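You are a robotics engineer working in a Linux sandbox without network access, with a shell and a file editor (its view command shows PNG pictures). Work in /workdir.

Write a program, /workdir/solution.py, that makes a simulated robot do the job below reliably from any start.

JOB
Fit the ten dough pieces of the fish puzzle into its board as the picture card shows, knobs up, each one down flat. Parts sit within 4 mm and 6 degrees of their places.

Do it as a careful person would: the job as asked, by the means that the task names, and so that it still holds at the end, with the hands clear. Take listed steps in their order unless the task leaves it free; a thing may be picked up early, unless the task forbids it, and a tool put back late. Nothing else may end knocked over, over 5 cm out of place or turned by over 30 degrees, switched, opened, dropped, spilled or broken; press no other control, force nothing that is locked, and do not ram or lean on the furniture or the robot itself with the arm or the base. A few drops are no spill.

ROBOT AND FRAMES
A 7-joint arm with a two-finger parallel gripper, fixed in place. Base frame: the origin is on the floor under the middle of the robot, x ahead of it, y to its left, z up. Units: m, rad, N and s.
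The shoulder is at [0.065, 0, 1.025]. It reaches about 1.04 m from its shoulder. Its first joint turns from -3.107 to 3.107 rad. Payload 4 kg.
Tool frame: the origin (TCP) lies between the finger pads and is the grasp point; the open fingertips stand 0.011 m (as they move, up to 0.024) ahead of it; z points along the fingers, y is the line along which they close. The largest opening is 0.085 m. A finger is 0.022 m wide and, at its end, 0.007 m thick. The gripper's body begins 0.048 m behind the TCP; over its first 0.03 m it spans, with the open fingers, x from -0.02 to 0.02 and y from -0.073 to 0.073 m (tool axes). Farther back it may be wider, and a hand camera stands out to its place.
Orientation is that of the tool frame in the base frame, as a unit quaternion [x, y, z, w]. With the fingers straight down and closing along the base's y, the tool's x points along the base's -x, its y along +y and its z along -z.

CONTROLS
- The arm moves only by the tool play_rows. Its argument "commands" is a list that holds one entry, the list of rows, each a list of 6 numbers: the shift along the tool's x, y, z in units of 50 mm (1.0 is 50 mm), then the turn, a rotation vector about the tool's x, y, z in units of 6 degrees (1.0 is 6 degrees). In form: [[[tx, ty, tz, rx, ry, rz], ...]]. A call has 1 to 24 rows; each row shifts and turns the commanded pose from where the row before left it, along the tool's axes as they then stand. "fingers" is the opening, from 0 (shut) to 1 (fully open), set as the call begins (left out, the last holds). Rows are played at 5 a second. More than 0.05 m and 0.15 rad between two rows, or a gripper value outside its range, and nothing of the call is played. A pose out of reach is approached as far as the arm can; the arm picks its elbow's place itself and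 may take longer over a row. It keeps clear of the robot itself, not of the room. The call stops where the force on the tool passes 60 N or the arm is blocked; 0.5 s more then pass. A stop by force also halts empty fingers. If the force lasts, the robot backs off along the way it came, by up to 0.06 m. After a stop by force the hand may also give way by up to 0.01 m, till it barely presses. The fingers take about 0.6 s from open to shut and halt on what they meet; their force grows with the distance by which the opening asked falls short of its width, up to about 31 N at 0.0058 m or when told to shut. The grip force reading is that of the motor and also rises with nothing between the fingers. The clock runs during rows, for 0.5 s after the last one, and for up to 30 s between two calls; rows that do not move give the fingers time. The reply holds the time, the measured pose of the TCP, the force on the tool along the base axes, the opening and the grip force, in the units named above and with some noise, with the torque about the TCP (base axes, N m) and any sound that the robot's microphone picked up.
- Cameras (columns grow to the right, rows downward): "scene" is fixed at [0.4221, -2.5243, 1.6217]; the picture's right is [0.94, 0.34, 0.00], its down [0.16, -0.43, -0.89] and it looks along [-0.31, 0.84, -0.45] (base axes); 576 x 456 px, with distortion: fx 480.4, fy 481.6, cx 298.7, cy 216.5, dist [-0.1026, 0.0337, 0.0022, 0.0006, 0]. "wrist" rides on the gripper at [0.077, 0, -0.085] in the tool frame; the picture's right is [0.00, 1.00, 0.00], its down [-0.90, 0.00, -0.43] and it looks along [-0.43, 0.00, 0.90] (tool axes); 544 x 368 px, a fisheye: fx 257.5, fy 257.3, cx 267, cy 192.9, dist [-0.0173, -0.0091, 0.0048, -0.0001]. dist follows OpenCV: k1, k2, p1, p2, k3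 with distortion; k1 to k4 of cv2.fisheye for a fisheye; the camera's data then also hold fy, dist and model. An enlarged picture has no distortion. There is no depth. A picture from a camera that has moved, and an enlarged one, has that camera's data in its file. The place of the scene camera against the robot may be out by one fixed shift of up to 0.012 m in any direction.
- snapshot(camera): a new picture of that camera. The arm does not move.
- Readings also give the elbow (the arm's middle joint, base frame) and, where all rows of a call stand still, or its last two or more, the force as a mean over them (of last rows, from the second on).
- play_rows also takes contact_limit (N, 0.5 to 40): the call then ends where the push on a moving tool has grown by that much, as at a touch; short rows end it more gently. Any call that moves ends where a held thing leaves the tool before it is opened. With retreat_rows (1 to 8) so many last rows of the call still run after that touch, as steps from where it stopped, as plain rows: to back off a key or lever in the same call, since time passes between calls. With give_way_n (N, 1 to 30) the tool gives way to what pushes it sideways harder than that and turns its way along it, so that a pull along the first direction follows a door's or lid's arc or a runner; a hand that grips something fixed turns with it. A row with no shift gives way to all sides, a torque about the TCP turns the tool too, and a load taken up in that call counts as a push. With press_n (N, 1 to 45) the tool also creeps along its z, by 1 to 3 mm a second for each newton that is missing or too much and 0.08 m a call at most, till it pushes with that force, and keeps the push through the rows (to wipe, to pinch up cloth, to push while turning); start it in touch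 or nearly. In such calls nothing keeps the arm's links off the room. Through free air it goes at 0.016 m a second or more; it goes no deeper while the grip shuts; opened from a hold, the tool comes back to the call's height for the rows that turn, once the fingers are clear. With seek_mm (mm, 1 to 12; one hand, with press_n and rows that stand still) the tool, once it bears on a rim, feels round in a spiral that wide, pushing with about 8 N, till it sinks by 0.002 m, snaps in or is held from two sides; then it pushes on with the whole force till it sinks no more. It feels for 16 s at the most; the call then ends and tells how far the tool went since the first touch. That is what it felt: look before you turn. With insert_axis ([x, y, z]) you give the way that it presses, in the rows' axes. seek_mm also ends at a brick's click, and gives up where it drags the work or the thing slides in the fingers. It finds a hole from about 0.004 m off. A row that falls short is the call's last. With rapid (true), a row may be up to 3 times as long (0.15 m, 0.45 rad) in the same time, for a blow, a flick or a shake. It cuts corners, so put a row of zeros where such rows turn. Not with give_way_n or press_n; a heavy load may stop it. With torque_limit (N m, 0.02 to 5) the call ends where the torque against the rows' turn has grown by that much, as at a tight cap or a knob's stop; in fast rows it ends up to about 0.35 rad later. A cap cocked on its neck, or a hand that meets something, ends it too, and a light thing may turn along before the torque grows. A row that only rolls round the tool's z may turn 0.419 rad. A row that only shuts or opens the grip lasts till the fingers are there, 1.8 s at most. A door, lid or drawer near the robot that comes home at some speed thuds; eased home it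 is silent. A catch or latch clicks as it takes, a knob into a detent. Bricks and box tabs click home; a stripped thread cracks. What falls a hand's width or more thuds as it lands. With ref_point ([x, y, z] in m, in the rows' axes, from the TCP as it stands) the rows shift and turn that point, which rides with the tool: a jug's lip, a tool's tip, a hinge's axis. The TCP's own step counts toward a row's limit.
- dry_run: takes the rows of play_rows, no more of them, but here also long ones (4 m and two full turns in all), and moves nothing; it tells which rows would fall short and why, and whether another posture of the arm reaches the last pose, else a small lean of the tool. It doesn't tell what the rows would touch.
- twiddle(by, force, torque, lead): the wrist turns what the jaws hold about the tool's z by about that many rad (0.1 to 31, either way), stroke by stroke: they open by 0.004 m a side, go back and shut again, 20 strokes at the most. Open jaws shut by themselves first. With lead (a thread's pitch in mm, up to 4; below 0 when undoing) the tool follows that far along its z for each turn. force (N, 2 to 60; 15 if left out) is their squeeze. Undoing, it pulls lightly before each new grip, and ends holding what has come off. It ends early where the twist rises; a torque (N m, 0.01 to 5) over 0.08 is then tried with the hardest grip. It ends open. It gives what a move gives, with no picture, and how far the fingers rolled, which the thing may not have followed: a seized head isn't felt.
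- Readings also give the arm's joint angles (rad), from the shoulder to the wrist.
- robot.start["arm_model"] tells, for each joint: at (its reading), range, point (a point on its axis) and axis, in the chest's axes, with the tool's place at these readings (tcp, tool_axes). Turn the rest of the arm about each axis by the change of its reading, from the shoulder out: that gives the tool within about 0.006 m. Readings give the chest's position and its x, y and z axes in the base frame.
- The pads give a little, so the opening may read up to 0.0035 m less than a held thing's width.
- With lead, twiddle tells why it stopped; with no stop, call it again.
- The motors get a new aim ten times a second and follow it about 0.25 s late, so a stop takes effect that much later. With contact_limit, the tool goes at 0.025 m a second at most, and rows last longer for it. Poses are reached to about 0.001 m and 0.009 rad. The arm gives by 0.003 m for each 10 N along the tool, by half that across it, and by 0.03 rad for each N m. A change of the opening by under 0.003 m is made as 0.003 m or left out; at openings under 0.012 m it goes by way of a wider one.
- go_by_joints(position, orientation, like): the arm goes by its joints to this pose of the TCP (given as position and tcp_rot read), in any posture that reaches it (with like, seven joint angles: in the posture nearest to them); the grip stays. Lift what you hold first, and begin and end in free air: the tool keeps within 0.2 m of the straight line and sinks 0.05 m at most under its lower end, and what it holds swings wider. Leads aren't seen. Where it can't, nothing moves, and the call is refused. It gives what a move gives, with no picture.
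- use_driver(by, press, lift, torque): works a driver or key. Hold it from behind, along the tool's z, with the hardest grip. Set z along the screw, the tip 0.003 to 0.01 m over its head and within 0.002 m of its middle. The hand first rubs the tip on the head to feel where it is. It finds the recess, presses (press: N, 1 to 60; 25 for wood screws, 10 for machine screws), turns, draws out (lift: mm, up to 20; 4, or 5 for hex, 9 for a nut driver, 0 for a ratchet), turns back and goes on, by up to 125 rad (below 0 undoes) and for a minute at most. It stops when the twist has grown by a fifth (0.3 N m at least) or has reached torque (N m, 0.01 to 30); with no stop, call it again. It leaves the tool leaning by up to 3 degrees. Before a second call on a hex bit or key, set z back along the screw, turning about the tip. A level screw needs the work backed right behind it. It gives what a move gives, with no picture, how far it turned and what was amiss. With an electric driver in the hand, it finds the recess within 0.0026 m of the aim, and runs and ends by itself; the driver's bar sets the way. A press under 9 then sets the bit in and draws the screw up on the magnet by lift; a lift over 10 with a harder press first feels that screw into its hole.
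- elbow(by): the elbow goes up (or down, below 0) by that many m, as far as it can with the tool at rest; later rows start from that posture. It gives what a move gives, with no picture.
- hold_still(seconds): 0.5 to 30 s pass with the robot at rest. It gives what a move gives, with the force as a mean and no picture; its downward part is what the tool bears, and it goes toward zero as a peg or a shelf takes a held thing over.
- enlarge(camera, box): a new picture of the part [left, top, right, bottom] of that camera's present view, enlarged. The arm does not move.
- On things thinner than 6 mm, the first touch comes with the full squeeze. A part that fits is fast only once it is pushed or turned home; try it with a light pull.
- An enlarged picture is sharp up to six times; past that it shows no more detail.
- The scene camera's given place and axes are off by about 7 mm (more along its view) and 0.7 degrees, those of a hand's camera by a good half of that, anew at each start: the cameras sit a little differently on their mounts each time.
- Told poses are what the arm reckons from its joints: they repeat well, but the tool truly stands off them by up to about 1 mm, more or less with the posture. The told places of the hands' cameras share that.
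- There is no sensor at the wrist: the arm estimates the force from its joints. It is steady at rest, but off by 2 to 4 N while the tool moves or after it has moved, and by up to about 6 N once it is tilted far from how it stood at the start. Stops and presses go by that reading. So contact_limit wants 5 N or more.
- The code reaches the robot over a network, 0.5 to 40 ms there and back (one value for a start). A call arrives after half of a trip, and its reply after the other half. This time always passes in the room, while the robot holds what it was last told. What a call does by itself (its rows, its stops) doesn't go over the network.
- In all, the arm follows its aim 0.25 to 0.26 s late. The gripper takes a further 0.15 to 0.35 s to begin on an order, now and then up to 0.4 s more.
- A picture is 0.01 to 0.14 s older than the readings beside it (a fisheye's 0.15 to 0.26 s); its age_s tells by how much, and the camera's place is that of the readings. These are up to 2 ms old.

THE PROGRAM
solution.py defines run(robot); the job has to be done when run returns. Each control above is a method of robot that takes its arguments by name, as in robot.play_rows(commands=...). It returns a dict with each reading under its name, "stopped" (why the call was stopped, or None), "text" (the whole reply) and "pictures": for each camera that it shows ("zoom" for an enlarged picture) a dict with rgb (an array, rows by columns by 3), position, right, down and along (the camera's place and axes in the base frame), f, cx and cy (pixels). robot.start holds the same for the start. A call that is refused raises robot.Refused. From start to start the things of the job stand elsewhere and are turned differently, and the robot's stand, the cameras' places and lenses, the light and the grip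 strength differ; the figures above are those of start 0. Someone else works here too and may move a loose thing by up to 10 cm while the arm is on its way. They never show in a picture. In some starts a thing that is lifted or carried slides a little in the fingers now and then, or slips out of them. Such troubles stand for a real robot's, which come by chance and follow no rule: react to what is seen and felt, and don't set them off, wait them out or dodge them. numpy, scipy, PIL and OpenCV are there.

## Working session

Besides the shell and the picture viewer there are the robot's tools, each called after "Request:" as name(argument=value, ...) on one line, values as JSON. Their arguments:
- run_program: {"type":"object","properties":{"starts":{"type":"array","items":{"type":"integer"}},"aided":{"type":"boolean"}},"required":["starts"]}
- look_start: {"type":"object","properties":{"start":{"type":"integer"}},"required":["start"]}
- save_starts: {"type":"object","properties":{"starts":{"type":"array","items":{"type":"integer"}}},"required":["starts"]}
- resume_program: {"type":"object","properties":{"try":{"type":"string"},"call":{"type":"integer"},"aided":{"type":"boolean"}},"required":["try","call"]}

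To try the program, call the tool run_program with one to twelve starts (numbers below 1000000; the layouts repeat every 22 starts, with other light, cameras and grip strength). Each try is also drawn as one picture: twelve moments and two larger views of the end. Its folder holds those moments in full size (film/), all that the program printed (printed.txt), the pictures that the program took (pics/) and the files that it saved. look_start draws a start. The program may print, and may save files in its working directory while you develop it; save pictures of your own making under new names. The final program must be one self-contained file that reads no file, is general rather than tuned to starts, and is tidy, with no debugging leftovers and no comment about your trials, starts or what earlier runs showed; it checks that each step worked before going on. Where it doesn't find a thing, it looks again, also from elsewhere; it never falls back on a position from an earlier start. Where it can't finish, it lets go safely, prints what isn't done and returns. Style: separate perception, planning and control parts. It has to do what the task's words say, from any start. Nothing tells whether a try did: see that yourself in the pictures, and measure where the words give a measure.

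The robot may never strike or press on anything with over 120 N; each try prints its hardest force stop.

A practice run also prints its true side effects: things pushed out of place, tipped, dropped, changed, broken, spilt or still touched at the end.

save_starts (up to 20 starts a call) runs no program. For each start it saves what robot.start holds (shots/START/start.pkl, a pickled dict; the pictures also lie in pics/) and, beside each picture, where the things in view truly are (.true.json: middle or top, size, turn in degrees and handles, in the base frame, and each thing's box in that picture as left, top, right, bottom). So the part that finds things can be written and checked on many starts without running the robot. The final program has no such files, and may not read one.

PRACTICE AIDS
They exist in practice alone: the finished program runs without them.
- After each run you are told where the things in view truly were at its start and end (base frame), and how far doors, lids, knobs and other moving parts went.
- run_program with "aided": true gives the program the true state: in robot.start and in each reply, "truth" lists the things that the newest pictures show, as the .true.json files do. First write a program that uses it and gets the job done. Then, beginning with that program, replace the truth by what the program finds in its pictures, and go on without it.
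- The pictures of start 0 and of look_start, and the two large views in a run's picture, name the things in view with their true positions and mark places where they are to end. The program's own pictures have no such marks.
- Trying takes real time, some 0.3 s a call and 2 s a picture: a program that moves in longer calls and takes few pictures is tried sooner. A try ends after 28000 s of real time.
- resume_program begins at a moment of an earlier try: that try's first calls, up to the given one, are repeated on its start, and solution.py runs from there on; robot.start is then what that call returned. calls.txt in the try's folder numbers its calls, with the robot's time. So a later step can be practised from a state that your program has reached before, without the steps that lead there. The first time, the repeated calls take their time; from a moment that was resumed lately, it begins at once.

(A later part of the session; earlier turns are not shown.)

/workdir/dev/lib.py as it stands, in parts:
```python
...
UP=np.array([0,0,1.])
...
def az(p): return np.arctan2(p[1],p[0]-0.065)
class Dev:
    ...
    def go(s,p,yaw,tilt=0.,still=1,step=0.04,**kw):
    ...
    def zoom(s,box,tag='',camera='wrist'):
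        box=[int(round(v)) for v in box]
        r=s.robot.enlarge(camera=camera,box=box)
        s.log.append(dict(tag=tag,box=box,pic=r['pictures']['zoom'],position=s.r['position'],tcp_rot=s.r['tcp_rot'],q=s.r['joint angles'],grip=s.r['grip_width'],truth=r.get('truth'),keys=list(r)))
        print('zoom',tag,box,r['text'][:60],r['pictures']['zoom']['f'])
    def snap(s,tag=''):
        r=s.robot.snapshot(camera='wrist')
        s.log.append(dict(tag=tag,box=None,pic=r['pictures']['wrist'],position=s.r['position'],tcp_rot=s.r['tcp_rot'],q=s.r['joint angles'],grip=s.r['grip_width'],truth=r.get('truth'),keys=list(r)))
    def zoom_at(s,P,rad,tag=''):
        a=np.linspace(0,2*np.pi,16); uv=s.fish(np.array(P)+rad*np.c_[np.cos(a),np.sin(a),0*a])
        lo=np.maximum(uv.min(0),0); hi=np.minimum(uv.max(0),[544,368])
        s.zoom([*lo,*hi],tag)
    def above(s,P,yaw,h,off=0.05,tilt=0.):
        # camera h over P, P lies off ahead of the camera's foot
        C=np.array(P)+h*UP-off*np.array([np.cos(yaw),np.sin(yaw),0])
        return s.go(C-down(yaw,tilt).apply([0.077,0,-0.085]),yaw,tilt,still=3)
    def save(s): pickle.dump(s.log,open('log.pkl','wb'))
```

View /workdir/pics/m.png

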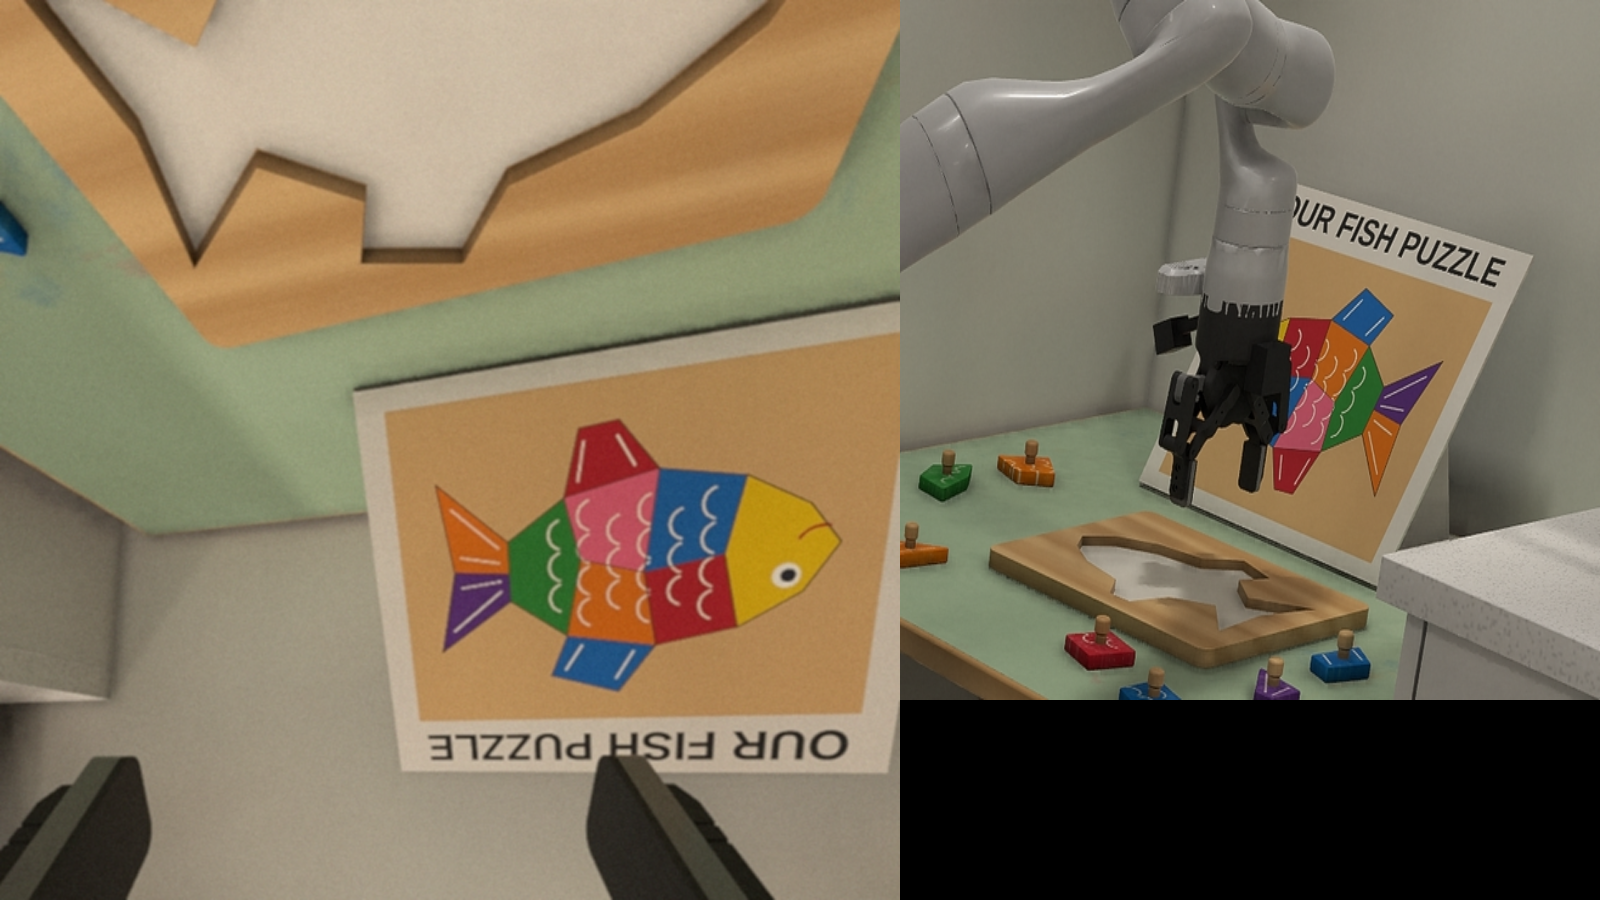

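View /workdir/pics/m2.png

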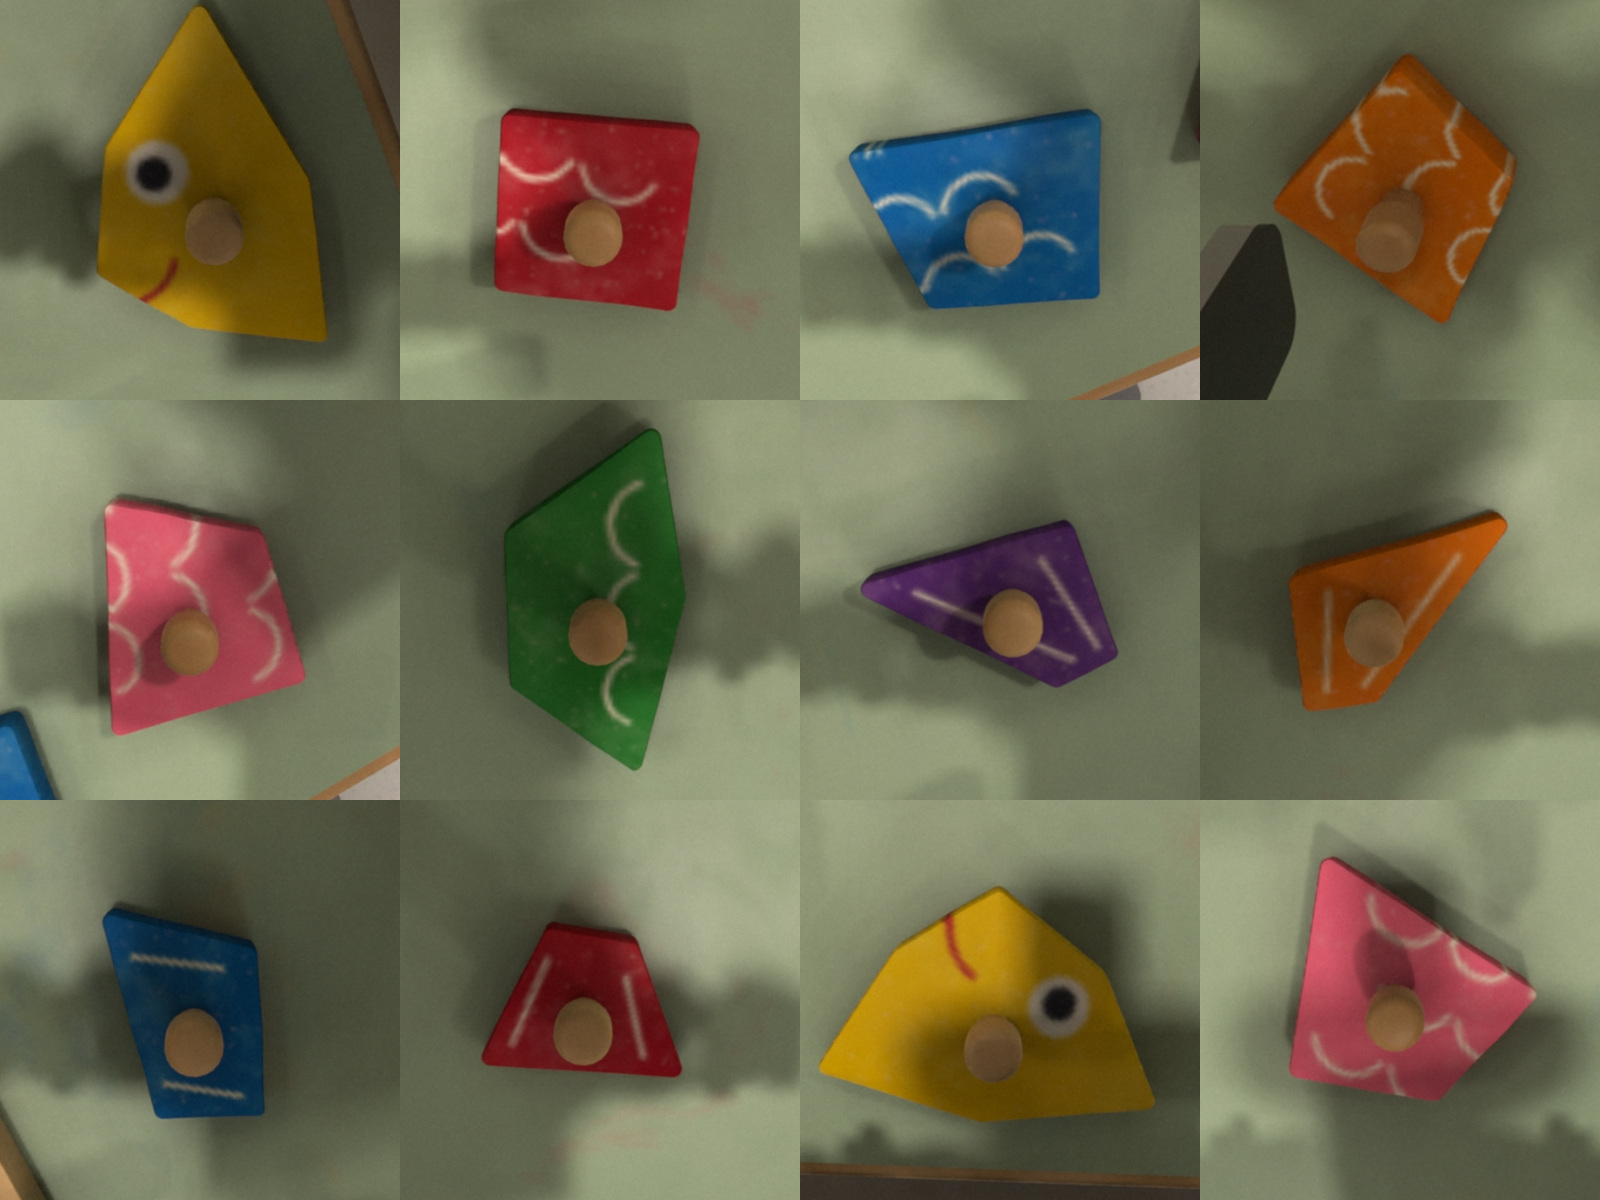

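```bash
cd /workdir; python3 -c "
import json, numpy as np,pickle
for i in range(20):
    T=json.load(open(f'shots/{i}/pics/000_scene.true.json'))['things']+json.load(open(f'shots/{i}/pics/000_wrist.true.json'))['things']
    seen=set();L=[]
    for t in T:
        k=tuple(t['centre'])
        if k not in seen: seen.add(k);L.append(t)
    print(i,[int(1000*np.hypot(t['centre'][0]-0.065,t['centre'][1])) for t in L], [int(np.degrees(np.arctan2(t['centre'][1],t['centre'][0]-.065))) for t in L])
s=pickle.load(open('shots/0/start.pkl','rb'))['arm_model']
P=np.array(s['point']);print(np.linalg.norm(P[3]-P[1]),np.linalg.norm(P[5]-P[3]),np.linalg.norm(np.array(s['tcp'])-P[5]))
"
cat > dev/vis.py <<'EOF'
import numpy as np, cv2, pickle
def M_of(p): return np.c_[p['right'],p['down'],p['along']]
def proj(p,P):
    q=(P-p['position'])@M_of(p)
    return np.stack([p['cx']+p['f']*q[...,0]/q[...,2],p['cy']+p['f']*q[...,1]/q[...,2]],-1)
def rect(p,c,a,z,half,res):
    xs=np.arange(-half[0],half[0],res); ys=np.arange(half[1],-half[1],-res)
    X,Y=np.meshgrid(xs,ys)
    P=np.stack([c[0]+np.cos(a)*X-np.sin(a)*Y,c[1]+np.sin(a)*X+np.cos(a)*Y,z+0*X],-1)
    uv=proj(p,P).astype(np.float32)
    return cv2.remap(p['rgb'],uv[...,0],uv[...,1],cv2.INTER_LINEAR)
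EOF
python3 -c "
import sys; sys.path.insert(0,'dev')
from vis import *
L=pickle.load(open('runs/004_start0/log.pkl','rb'))
B=[l for l in L if l['tag'].startswith('board')]
im=rect(B[8]['pic'],[0.47,0.436],np.radians(-43),0.747,(0.16,0.125),0.00025)
for x in range(-150,151,25):
    cv2.line(im,(640+x*4,0),(640+x*4,1000),(0,0,255),1); cv2.putText(im,str(x),(640+x*4+2,12),0,0.45,(255,255,255))
for y in range(-100,101,25):
    cv2.line(im,(0,500-y*4),(1280,500-y*4),(0,0,255),1); cv2.putText(im,str(y),(2,500-y*4-2),0,0.45,(255,255,255))
cv2.imwrite('pics/m.png',im[...,::-1])
"
```

```text
0 [595, 667, 423, 417, 778, 472, 693, 535, 459, 634, 548] [47, 17, 35, 19, 71, 9, 76, 22, 71, 27, 87]
1 [613, 574, 378, 693, 868, 412, 426, 417, 558, 565, 486] [52, 27, 61, 30, 65, 45, 73, 15, 80, 14, 85]
2 [610, 898, 418, 553, 577, 626, 705, 458, 472, 773, 502] [40, 25, 47, 4, 64, 19, 68, 20, 65, 20, 80]
3 [574, 649, 440, 491, 753, 381, 629, 779, 548, 544, 444] [48, 17, 71, 12, 78, 35, 79, 33, 70, 25, 83]
4 [597, 705, 392, 470, 736, 414, 607, 602, 605, 534, 474] [39, 17, 45, 8, 65, 23, 61, 1, 68, 14, 67]
5 [551, 686, 364, 568, 691, 407, 573, 493, 431, 356, 512] [51, 25, 58, 13, 76, 10, 72, 22, 76, 39, 93]
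6 [601, 592, 409, 512, 732, 424, 660, 427, 315, 607, 458] [44, 21, 50, 3, 63, 30, 71, 17, 54, 11, 71]
7 [594, 757, 399, 497, 745, 612, 586, 490, 424, 704] [40, 20, 31, 7, 57, 12, 67, 69, 13, 66]
8 [589, 768, 405, 601, 794, 388, 532, 443, 389, 666, 623] [41, 23, 45, 3, 62, 28, 72, 15, 63, 19, 63]
9 [553, 667, 515, 447, 758, 361, 630, 421, 390, 514, 453] [51, 27, 81, 25, 72, 40, 87, 9, 79, 16, 87]
10 [636, 844, 548, 500, 741, 445, 386, 700, 586, 587, 675] [39, 19, 62, 16, 67, 32, 54, 20, 72, 10, 60]
11 [684, 650, 587, 533, 754, 487, 567, 830, 470, 564, 501] [43, 18, 66, 19, 61, 38, 77, 22, 54, 8, 70]
12 [685, 844, 460, 614, 716, 520, 598, 729, 600, 784, 536] [34, 18, 34, 6, 57, 23, 64, 17, 54, 10, 73]
13 [703, 834, 513, 615, 827, 489, 699, 685, 513, 721, 601] [41, 19, 52, 12, 61, 27, 63, 24, 66, 16, 63]
14 [566, 633, 369, 382, 715, 367, 498, 612, 436, 496, 655, 804] [50, 30, 70, 22, 69, 47, 80, 18, 90, 15, 81, 43]
15 [677, 757, 480, 468, 668, 593, 466, 697, 565, 551, 666] [44, 24, 52, 30, 66, 21, 79, 15, 70, 8, 79]
16 [531, 614, 290, 503, 343, 388, 534, 738, 350, 477, 428] [39, 15, 30, 9, 48, 14, 67, 24, 68, -2, 84]
17 [602, 782, 450, 481, 776, 363, 681, 421, 543, 451, 556] [47, 28, 68, 11, 76, 49, 67, 34, 86, 23, 72]
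18 [588, 670, 375, 734, 738, 423, 578, 550, 453, 474, 503] [39, 20, 53, 13, 63, 27, 62, 2, 65, 13, 77]
19 [623, 593, 399, 429, 744, 392, 544, 718, 415, 532, 631] [38, 12, 46, 18, 69, 30, 65, 15, 64, 3, 70]
0.42073735275109575 0.3143629908243017 0.30950027463638863
```

View /workdir/pics/m.png

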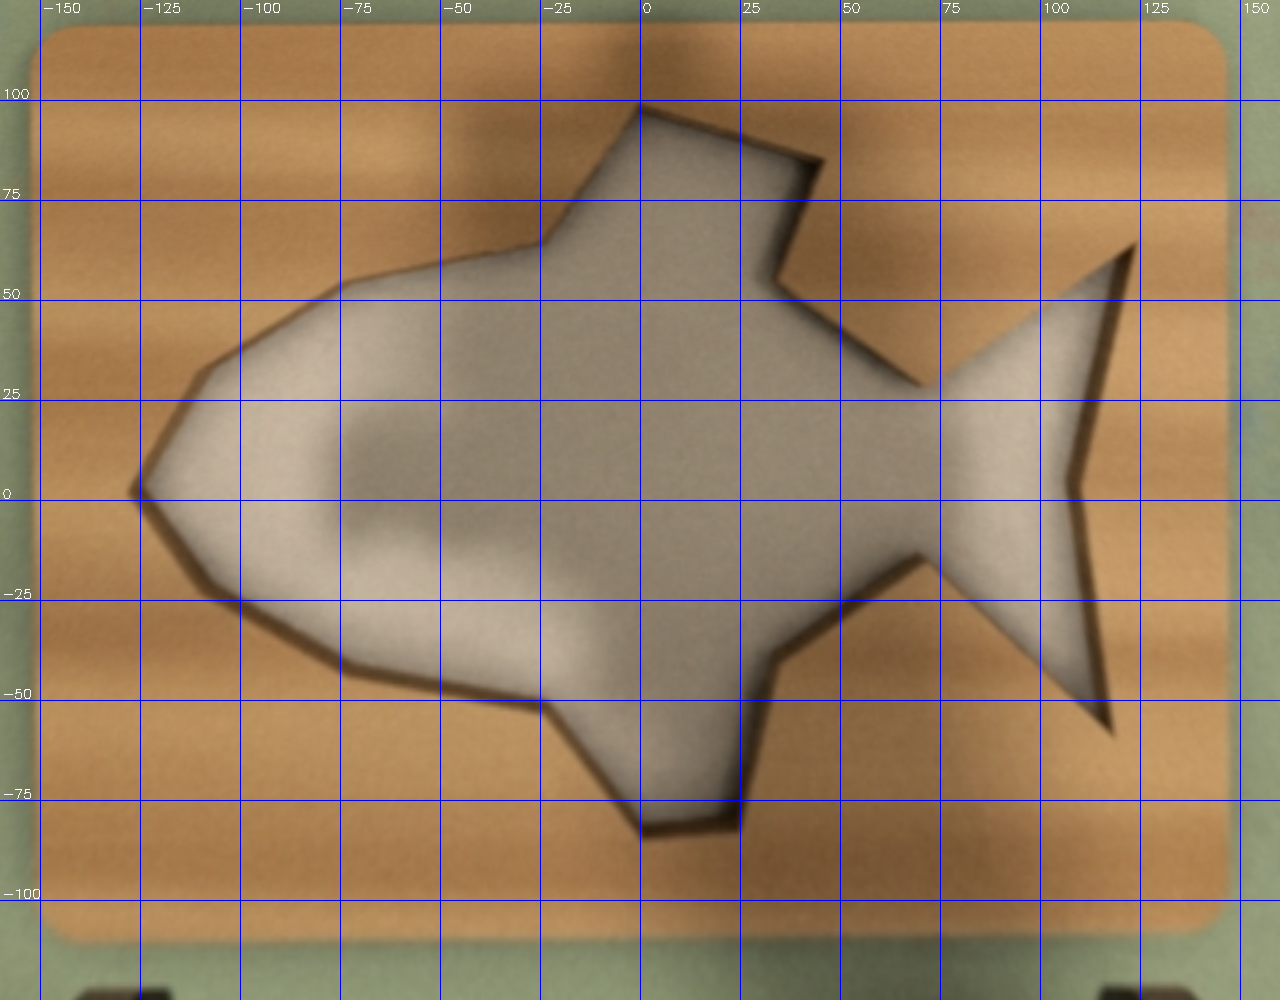

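```bash
cd /workdir; cat > dev/ba_board.py <<'EOF'
import sys; sys.path.insert(0,'dev')
from vis import *
from scipy.optimize import least_squares
from scipy.spatial.transform import Rotation as Rot
from scipy.ndimage import map_coordinates, gaussian_filter1d
np.set_printoptions(precision=2,suppress=True,linewidth=170)
L=pickle.load(open('runs/004_start0/log.pkl','rb'))
B=[l for l in L if l['tag'].startswith('board')]
V0=np.array([(-128.5,2),(-110,33),(-75,54.5),(-24.5,64.5),(-0.5,99),(46,85.5),(34.5,54.5),(71.5,28),(124,64.5),(110,3),(118.5,-59),(71.5,-15.5),(35,-41),(25,-83),(0,-85),(-24,-53.5),(-74,-44),(-110,-23.5)])-[-2.5,4.5]
V0=V0[::-1]/1000  # ccw
N=len(V0)
poses={}
for l in B: l['k']=poses.setdefault(tuple(l['position']),len(poses))
K=len(poses)
def unpack(x):
    return dict(t=x[0:3],r=x[3:6],f=x[6],b=x[7:10],depth=x[10],V=x[11:11+2*N].reshape(-1,2),dv=x[11+2*N:].reshape(K,6))
x=np.r_[np.zeros(7),0.47,0.436,np.radians(-43),0.009,V0.ravel(),np.zeros(6*K)]
def cam(l,u):
    p=dict(l['pic']); M=M_of(p); d=u['dv'][l['k']]
    C=p['position']+M@u['t']+d[:3]; M=Rot.from_rotvec(d[3:]).as_matrix()@M@Rot.from_rotvec(u['r']).as_matrix()
    p.update(position=C,right=M[:,0],down=M[:,1],along=M[:,2],f=p['f']*(1+u['f'])); return p
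def segs(u):
    V=u['V']; O=np.array([[-.15,-.115],[.15,-.115],[.15,.115],[-.15,.115]])
    A=np.r_[np.c_[V,np.full(N,.747)],np.c_[V,np.full(N,.747-u['depth'])],np.c_[O,np.full(4,.747)]]
    Bb=np.r_[np.roll(A[:N],-1,0),np.roll(A[N:2*N],-1,0),np.roll(A[2*N:],-1,0)]
    R=Rot.from_euler('z',u['b'][2]).as_matrix(); t=np.r_[u['b'][:2],0]
    return A@R.T+t,Bb@R.T+t
def measure(u,w):
    out=[]
    A,Bb=segs(u)
    for l in B:
        p=cam(l,u); im=l['pic']['rgb'].astype(float); obs=[]
        for j in range(len(A)):
            d=Bb[j]-A[j]; ln=np.linalg.norm(d); n=np.array([d[1],-d[0],0])/ln
            s=np.arange(0.005 if j<2*N else 0.02,ln-(0.005 if j<2*N else 0.02),0.003)/ln
            P=A[j]+s[:,None]*d
            v=(p['position']-P)@n/(p['position'][2]-.747)
            if j<N: ok=(v>0.03)|(v<-0.3 if w<8 else v<-9)
            elif j<2*N: ok=(v<-0.3)&(w<8)
            else: ok=v<-0.03
            uv=proj(p,P); t=proj(p,P+d*1e-3)-uv; t/=np.linalg.norm(t,axis=1)[:,None]; nn=np.c_[-t[:,1],t[:,0]]
            ok&=(uv.min(1)>w+3)&(uv.max(1)<541-w)
            for i in np.where(ok)[0]:
                o=np.arange(-w,w+.01,.25); g=uv[i]+o[:,None,None]*nn[i]+np.arange(-3,4)[None,:,None]*t[i]
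                pr=np.stack([map_coordinates(im[...,c],[g[...,1],g[...,0]],order=1).mean(1) for c in range(3)],1)
                if pr.max(1).min()<45 and j>=2*N: continue
                gr=np.linalg.norm(gaussian_filter1d(pr,3,axis=0,order=1,mode='nearest'),axis=1)*4
                k=gr.argmax()
                if 2<k<len(o)-3 and gr[k]>4:
                    dk=0.5*(gr[k-1]-gr[k+1])/(gr[k-1]-2*gr[k]+gr[k+1])
                    obs.append((j,*(uv[i]+(o[k]+dk*.25)*nn[i])))
        out.append(np.array(obs))
    return out
def res(x,obs,prior=True,sv=1):
    u=unpack(x); A,Bb=segs(u); r=[]
    for l,o in zip(B,obs):
        p=cam(l,u); a=proj(p,A); b=proj(p,Bb); t=b-a; t/=np.linalg.norm(t,axis=1)[:,None]; j=o[:,0].astype(int)
        r.append((o[:,1]-a[j,0])*-t[j,1]+(o[:,2]-a[j,1])*t[j,0])
    if not prior: return r
    return np.concatenate(r+[u['dv'][:,:3].ravel()/0.0003*sv,u['dv'][:,3:].ravel()/0.001*sv,[u['f']/0.01]])
x[0:3]=[0,0,0]
for w,sv in ((30,5),(20,5),(12,5),(6,1),(4,1),(3,1)):
    obs=measure(unpack(x),w)
    s=least_squares(res,x,args=(obs,True,sv),loss='soft_l1',f_scale=1.0 if w>6 else 0.5,x_scale=1e-3,max_nfev=25); x=s.x; u=unpack(x)
    r=np.concatenate(res(x,obs,False)); print(w,len(r),np.median(abs(r)),u['t']*1e3,np.degrees(u['r']),u['f'],u['b'][:2]*1e3,np.degrees(u['b'][2]),u['depth']*1e3)
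print(u['V']*1e3); print(u['dv']*1e3)
J=np.concatenate([o[:,0] for o in obs])
print([round(float(np.median(r[J==j])),2) if (J==j).any() else None for j in range(2*N+4)])
pickle.dump(u,open('dev/board.pkl','wb'))
l=B[10];p=cam(l,u);A,Bb=segs(u); im=cv2.resize(l['pic']['rgb'],None,fx=2,fy=2)
for a,b in zip(proj(p,A),proj(p,Bb)): cv2.line(im,tuple(np.int32((a*2+.5)*16)),tuple(np.int32((b*2+.5)*16)),(0,0,255),1,cv2.LINE_AA,4)
cv2.imwrite('pics/m.png',im[...,::-1])
EOF
time python3 dev/ba_board.py
```

```text
Traceback (most recent call last):
  File "/workdir/dev/ba_board.py", line 64, in <module>
    s=least_squares(res,x,args=(obs,True,sv),loss='soft_l1',f_scale=1.0 if w>6 else 0.5,x_scale=1e-3,max_nfev=25); x=s.x; u=unpack(x)
  File "/workdir/dev/ba_board.py", line 57, in res
    p=cam(l,u); a=proj(p,A); b=proj(p,Bb); t=b-a; t/=np.linalg.norm(t,axis=1)[:,None]; j=o[:,0].astype(int)
                                                                                         ~^^^^^
IndexError: too many indices for array: array is 1-dimensional, but 2 were indexed

real	0m1.138s
user	0m1.141s
sys	0m0.123s
```

```bash
cd /workdir; sed -i 's/out.append(np.array(obs))/out.append(np.array(obs).reshape(-1,3))/; s/gr\[k\]>4/gr[k]>3/' dev/ba_board.py; time python3 dev/ba_board.py
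```

```text
30 2002 0.1315866974056965 [-0.6   4.28  2.09] [-0.24  0.7  -0.97] -0.004932417877023819 [468.86 435.76] -41.49081561885399 8.999999999476595
20 2102 0.11089380476823951 [-0.45  4.39  2.01] [-0.22  0.68 -0.96] -0.004366072661327454 [468.86 435.77] -41.51286331398759 9.000017137481615
12 2013 0.1070934231234304 [-0.3   4.39  2.01] [-0.22  0.65 -0.96] -0.004342412252997141 [468.86 435.77] -41.53283673192603 9.000028014425125
6 4123 0.1594751920858073 [-0.03  4.23  1.67] [-0.26  0.41 -0.35] -0.0030411086536306325 [469.01 435.87] -42.18775957350657 9.973427445777931
4 4623 0.17257938486648072 [-0.37  4.12  1.64] [-0.28  0.63 -0.83] -0.0029186857846694968 [468.93 435.88] -41.66321679331917 10.033228297467147
3 4732 0.1774830149537241 [-0.14  4.11  1.69] [-0.29  0.44 -0.41] -0.003206570108487117 [468.9  435.86] -42.13452424685086 10.090106502417035
[[-108.62  -27.35]
 [ -72.42  -48.45]
 [ -22.08  -58.39]
 [   2.22  -90.57]
 [  24.91  -88.66]
 [  43.01  -47.43]
 [ 267.19 -214.57]
 [-430.58  664.02]
 [ 111.1    -0.82]
 [1205.23 1217.86]
 [-595.22 -183.44]
 [  31.89   36.99]
 [  58.31  103.18]
 [   0.02   91.8 ]
 [ -22.08   60.78]
 [ -72.21   50.72]
 [-108.98   28.35]
 [-127.08   -1.93]]
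[[-0.05 -0.01 -0.1   0.24 -0.23 -0.41]
 [ 0.07 -0.11 -0.13  0.02 -0.11  0.75]
 [-0.09 -0.01  0.13  0.63 -0.35 -0.81]
 [-0.25  0.03 -0.47 -0.07 -2.06  0.73]
 [ 0.06  0.03  0.15  0.3  -0.14 -0.39]
 [ 0.35 -0.13  0.03  2.27 -0.38  0.56]
 [-0.13  0.03  0.27  0.24  0.28 -0.9 ]
 [ 0.02 -0.27 -0.06  0.59 -0.22  0.2 ]
 [-0.04  0.3   0.36 -0.05 -0.09 -0.48]
 [ 0.18  0.21 -0.2  -0.21 -0.41  1.13]]
[0.07, 0.07, 0.12, -0.12, -0.85, -0.0, 0.27, 0.05, 0.11, 0.41, 0.06, -0.15, -1.05, 0.14, 0.03, -0.11, -0.34, -0.14, 0.05, -0.24, -0.05, 0.21, 0.35, None, 0.13, None, -0.03, -0.53, None, None, -0.14, -0.16, -0.18, 0.07, 0.29, 0.18, -0.03, 0.01, -0.02, 0.02]
real	0m21.188s
user	0m33.072s
sys	0m0.115s
```

```bash
cd /workdir; sed -i "s|\[u\['f'\]/0.01\]\]|[u['f']/0.01],(u['V']-V0).ravel()/(0.00001 if sv>1 else 0.002)]|; s/((30,5),(20,5),(12,5),(6,1),(4,1),(3,1))/((30,5),(20,5),(12,5),(7,1),(5,1),(4,1),(3,1),(3,1))/" dev/ba_board.py; time python3 dev/ba_board.py
```

```text
30 2002 0.17729071061122426 [-1.28  4.33  1.98] [-0.23  1.23 -2.19] -0.004346764382092 [468.61 435.49] -40.25635958264082 63.21423738434771
20 2104 0.17737995232401005 [-1.36  4.62  1.81] [-0.18  1.27 -2.25] -0.003154160316690899 [468.6  435.54] -40.19546543273109 -5644.793593670847
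12 2162 0.18936094380537802 [-1.31  4.7   1.71] [-0.17  1.24 -2.19] -0.002607243818581456 [468.6  435.55] -40.26083760188414 68961.39094858187
7 4010 0.2240214927036437 [0.01 4.9  2.21] [-0.13  0.49 -0.62] -0.005307695336658789 [468.76 435.67] -41.903938703702224 64687.70609919703
5 4108 0.2006973037350388 [-0.22  4.73  2.12] [-0.18  0.72 -1.17] -0.005163065014889001 [468.56 435.7 ] -41.321226398463274 149396.37721984592
4 4097 0.19111686231396163 [-1.04  4.65  2.  ] [-0.18  1.27 -2.31] -0.0047261346769689565 [468.61 435.55] -40.06523812398756 1034260.0925430955
3 4077 0.18731432694261407 [-0.97  4.65  1.98] [-0.18  1.19 -2.13] -0.004580054701041317 [468.65 435.59] -40.26353107205017 5427172.646677323
3 4077 0.1864427978521609 [-0.92  4.65  1.98] [-0.18  1.15 -2.05] -0.004577790353876982 [468.65 435.6 ] -40.35322954215398 4491253.910794808
[[-108.68  -27.38]
 [ -72.05  -48.77]
 [ -22.15  -58.59]
 [   2.05  -90.52]
 [  27.09  -88.43]
 [  37.3   -46.21]
 [  74.23  -20.87]
 [ 121.18  -65.41]
 [ 113.25   -1.38]
 [ 127.2    59.8 ]
 [  74.3    23.28]
 [  37.3    50.53]
 [  49.29   80.71]
 [   2.16   95.16]
 [ -22.13   61.06]
 [ -72.02   51.04]
 [-108.57   28.8 ]
 [-126.98   -1.75]]
[[ -0.04   6.08  -0.05 -21.57   0.73   1.12]
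 [ -0.04   1.3    0.09  -6.91   1.61  -1.9 ]
 [ -2.79   0.01  -0.17  -0.86  -8.07  -0.12]
 [  0.31  -1.96  -0.01   7.85   0.86   0.27]
 [ -0.13   0.01   0.01  -0.07   0.7   -0.1 ]
 [ -0.02  -0.02  -0.15   0.28  -0.11   0.26]
 [ -0.13  -0.     0.1    0.36   0.84  -0.71]
 [  0.09  -0.41   0.16  -0.37   0.16   0.18]
 [  0.11   0.11   0.25   0.24   0.52  -0.36]
 [  0.46  -0.13  -0.24   0.18   1.65   0.39]]
[-0.03, -0.1, -0.03, 0.11, -0.1, -0.12, 0.05, -0.14, -0.05, 0.02, -0.07, -0.11, -0.23, -0.04, -0.04, -0.02, -0.15, -0.02, None, None, None, -0.44, 0.15, 0.12, None, -0.4, 0.06, None, -0.23, None, 1.31, None, 0.37, 0.16, -0.66, None, -0.02, 0.13, 0.03, 0.03]
real	0m20.402s
user	0m30.793s
sys	0m0.124s
```

View /workdir/pics/m.png

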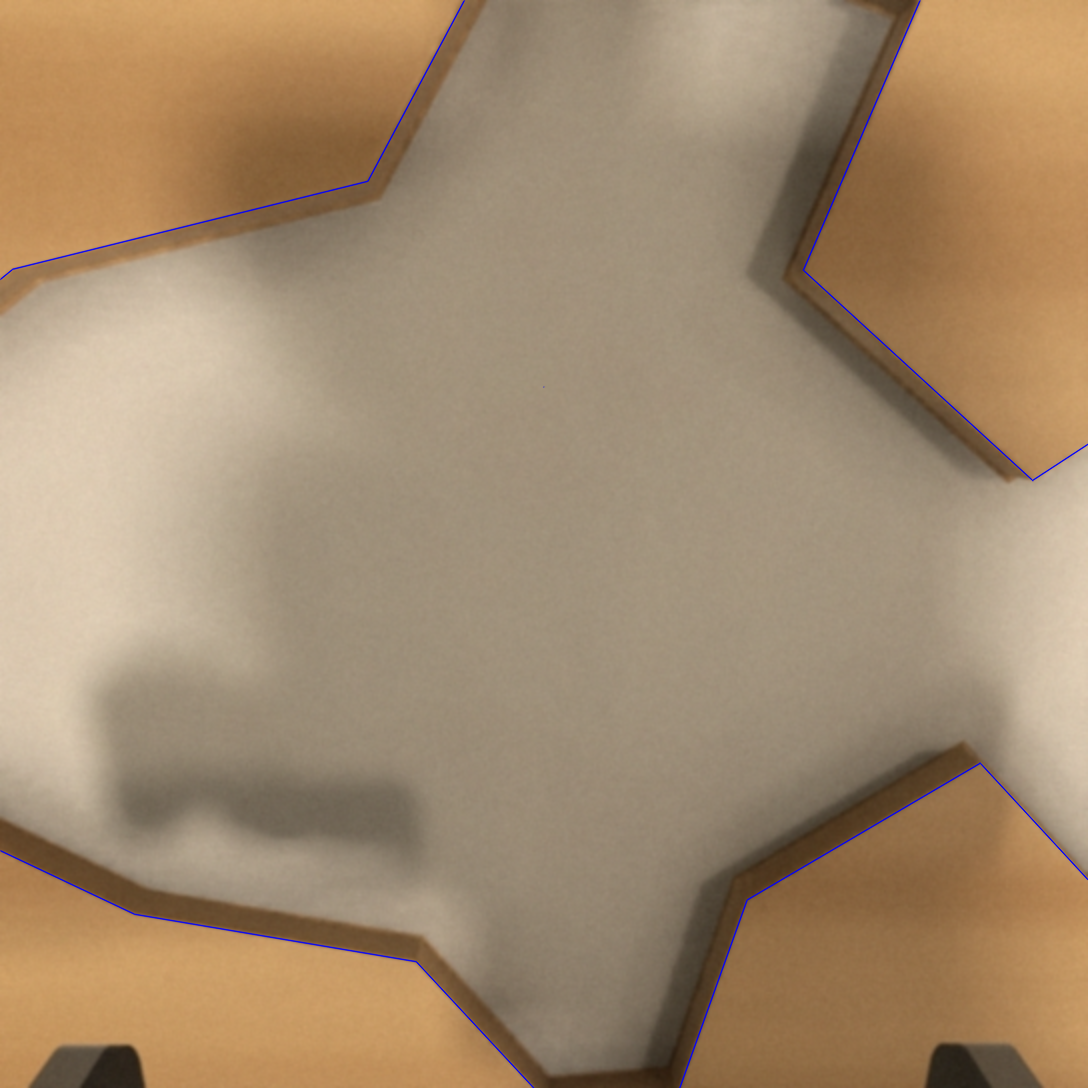

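```bash
cd /workdir; sed -i "s|\[u\['f'\]/0.01\],|[u['f']/0.001,(u['depth']-0.01)/0.001,(u['b'][2]+np.radians(43))/0.002],|" dev/ba_board.py; sed -i "s|loss='soft_l1',f_scale=1.0 if w>6 else 0.5,|loss=rho,|" dev/ba_board.py
python3 - <<'EOF'
s=open('/workdir/dev/ba_board.py').read()
s=s.replace("x[0:3]=[0,0,0]","""def rho(z):
    n=sum(len(o) for o in obs); c=0.25
    t=1+z/c; o=np.array([2*c*(np.sqrt(t)-1),t**-.5,-.5/c*t**-1.5]); o[0,n:]=z[n:]*4; o[1,n:]=4; o[2,n:]=0; return o""")
open('/workdir/dev/ba_board.py','w').write(s)
EOF
time python3 dev/ba_board.py
```

```text
30 2002 0.2767966664981546 [0.34 3.9  1.32] [-0.32  0.13  0.26] -0.0014123223134082292 [468.74 435.65] -42.967841056054674 10.0
20 2103 0.2660157744208256 [0.43 4.2  1.41] [-0.27  0.12  0.24] -0.0013993451782945293 [468.73 435.67] -42.96040722848042 10.0
12 2161 0.27735296722489977 [0.4  4.26 1.44] [-0.26  0.13  0.23] -0.0014400906363314357 [468.71 435.68] -42.95632485543476 10.0
7 5033 0.18332879366637644 [0.59 4.18 1.19] [-0.28  0.05  0.37] -0.0006060748335721976 [468.86 435.82] -42.993911319647545 10.113301507129968
5 5100 0.17433621058825466 [0.58 4.13 1.23] [-0.29  0.05  0.37] -0.0008112288571615194 [468.86 435.82] -42.99418263247549 10.109957279916383
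4 5100 0.15559683048962536 [0.6  4.12 1.21] [-0.3   0.04  0.37] -0.0007902850197136182 [468.87 435.82] -42.994426937535415 10.164468996352753
3 5131 0.1564675734808958 [0.61 4.1  1.19] [-0.3   0.04  0.37] -0.000740268850869933 [468.87 435.81] -42.99422768169443 10.187847221455584
3 5130 0.15619833039196776 [0.62 4.1  1.18] [-0.31  0.04  0.37] -0.0007378777259060918 [468.87 435.81] -42.99419086535461 10.187950495741129
[[-108.63  -27.47]
 [ -72.34  -48.6 ]
 [ -22.25  -58.5 ]
 [   1.97  -90.64]
 [  26.68  -88.65]
 [  37.09  -45.95]
 [  73.88  -20.88]
 [ 121.19  -65.64]
 [ 113.17   -1.35]
 [ 127.37   59.9 ]
 [  73.97   23.07]
 [  37.15   50.03]
 [  49.27   80.57]
 [   2.14   94.85]
 [ -22.14   60.78]
 [ -72.25   50.76]
 [-108.92   28.5 ]
 [-127.11   -1.95]]
[[-0.01  0.01  0.07  0.05  0.1  -0.08]
 [ 0.01 -0.14 -0.26 -0.35 -0.26  0.29]
 [ 0.01  0.08  0.26  0.19 -0.16  0.06]
 [-0.06 -0.11 -0.38 -0.16 -0.35 -0.04]
 [ 0.1   0.02  0.2   0.01 -0.23 -0.02]
 [ 0.05  0.1  -0.14  0.52 -0.45 -0.26]
 [-0.13 -0.03  0.27  0.01  0.42 -0.23]
 [-0.04 -0.11 -0.06 -0.17 -0.18 -0.12]
 [ 0.01  0.03  0.33  0.27  0.02  0.04]
 [ 0.05  0.16 -0.29  0.04 -0.51  0.34]]
[0.02, 0.01, -0.02, -0.13, 0.3, 0.48, -0.01, -0.19, -0.2, -0.02, 0.33, -0.13, -0.13, 0.1, 0.04, -0.17, -0.32, -0.18, 0.07, -0.27, -0.05, 0.37, -0.55, -0.62, None, -0.01, 0.11, None, -0.44, None, -0.03, -0.17, -0.14, 0.04, 0.28, 0.24, -0.04, 0.05, -0.01, -0.02]
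real	0m13.978s
user	0m20.871s
sys	0m0.092s
```

```bash
cd /workdir; cat > dev/card.py <<'EOF'
import sys; sys.path.insert(0,'dev')
from vis import *
L=pickle.load(open('runs/004_start0/log.pkl','rb'))
im=[l['pic']['rgb'] for l in L if l['tag']=='card'][1]
s=544/900
src=np.array([(842,540),(748,475),(659,468),(619,419),(579,428),(565,498),(509,543),(436,485),(454,573),(443,652),(509,604),(568,636),(552,675),(619,691),(654,644),(738,625)])*s
dst=np.array([(-125,-2),(-72,-47),(-21,-57),(3,-89),(25.5,-87),(36,-45),(74,-19),(119,-61),(111.5,-1.3),(124.5,55.5),(74,21),(35.5,49.5),(47,79.5),(3,93),(-21,59.5),(-72,49)])
H,_=cv2.findHomography(src,np.c_[750+dst[:,0]*5,550-dst[:,1]*5])
o=cv2.warpPerspective(im,H,(1500,1100),flags=cv2.INTER_CUBIC)
V=pickle.load(open('dev/board.pkl','rb'))['V']*1000
cv2.polylines(o,[np.int32(np.c_[750+V[:,0]*5,550-V[:,1]*5]*16)],True,(255,255,255),1,cv2.LINE_AA,4)
for x in range(-140,141,20):
    cv2.line(o,(750+x*5,0),(750+x*5,1100),(0,255,255),1); cv2.putText(o,str(x),(750+x*5+2,12),0,0.45,(0,0,0))
for y in range(-100,101,20):
    cv2.line(o,(0,550-y*5),(1500,550-y*5),(0,255,255),1); cv2.putText(o,str(y),(2,550-y*5-2),0,0.45,(0,0,0))
cv2.imwrite('pics/m.png',o[...,::-1])
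EOF
python3 dev/card.py
```

```text
(no output)
```

View /workdir/pics/m.png

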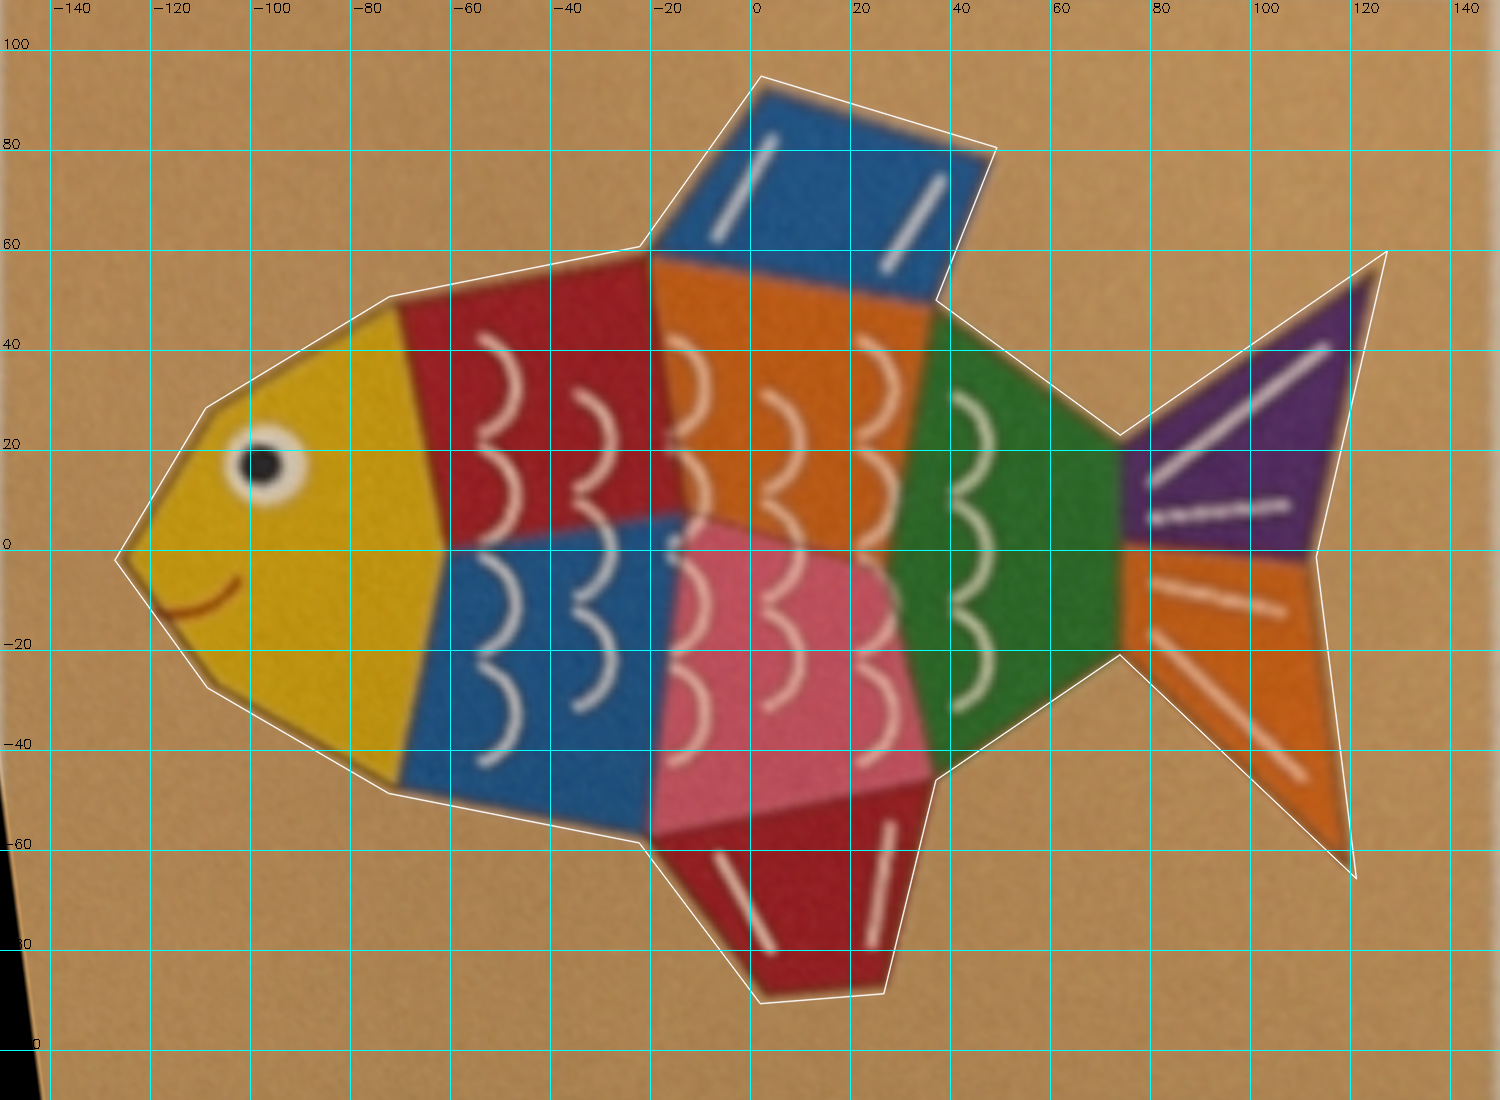

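```bash
cd /workdir; cat > dev/e3.py <<'EOF'
def run(robot):
    D=Dev(robot)
    things=robot.start['truth']
    ps=[t for t in things if t['name']=='puzzle piece']
    b=[t for t in things if t['name']=='puzzle board'][0]
    c=np.array(b['centre']); c[2]=0.747; a=np.radians(b['yaw'])
    P=np.array(ps[1]['centre']); P[2]=0.747
    y=az(P)-np.pi
    D.go(P+0.2*UP,y)
    for tilt,h,off in ((-0.75,0.10,0.14),):
        D.above(P,y,h,off,tilt)
        D.zoom_at(P,0.04,'side'); 
    D.go(P+0.2*UP,y)
    for i in (1,2,4,6,7,8,9,0,5):
        P=np.array(ps[i]['centre']); P[2]=0.742
        for dy in ((-90,-210,-330) if i in (1,4,7,9,5) else (-330,-210,-90)):
            if np.hypot(P[0]-.065,P[1])>0.6 and dy==-210: continue
            D.above(P,az(P)+np.radians(dy),0.16,0.10)
            D.zoom_at(P,0.056,f'piece{i}')
    P=np.array(ps[3]['centre']); P[2]=0.742
    for dy,off in ((-40,0.16),(-320,0.16)):
        D.above(P,az(P)+np.radians(dy),0.2,off)
        D.zoom_at(P,0.056,f'piece3')
    P=np.array(ps[1]['centre']); P[2]=0.747
    y=az(P)-np.pi
    D.go(P+0.1*UP,y,fingers=0.4)
    D.snap('pre')
    D.go(P+0.04*UP,y)
    D.zoom([160,150,380,360],'pre')
    D.go(P+0.04*UP,y,fingers=0.15,still=5);print(D.r['text'])
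    D.zoom([160,150,380,360],'pre')
    D.go(P+0.04*UP,y,fingers=0.,still=5);print(D.r['text'])
    D.zoom([160,150,380,360],'pre')
    D.save()
EOF
cat dev/lib.py dev/e3.py > solution.py
```

```text
(no output)
```

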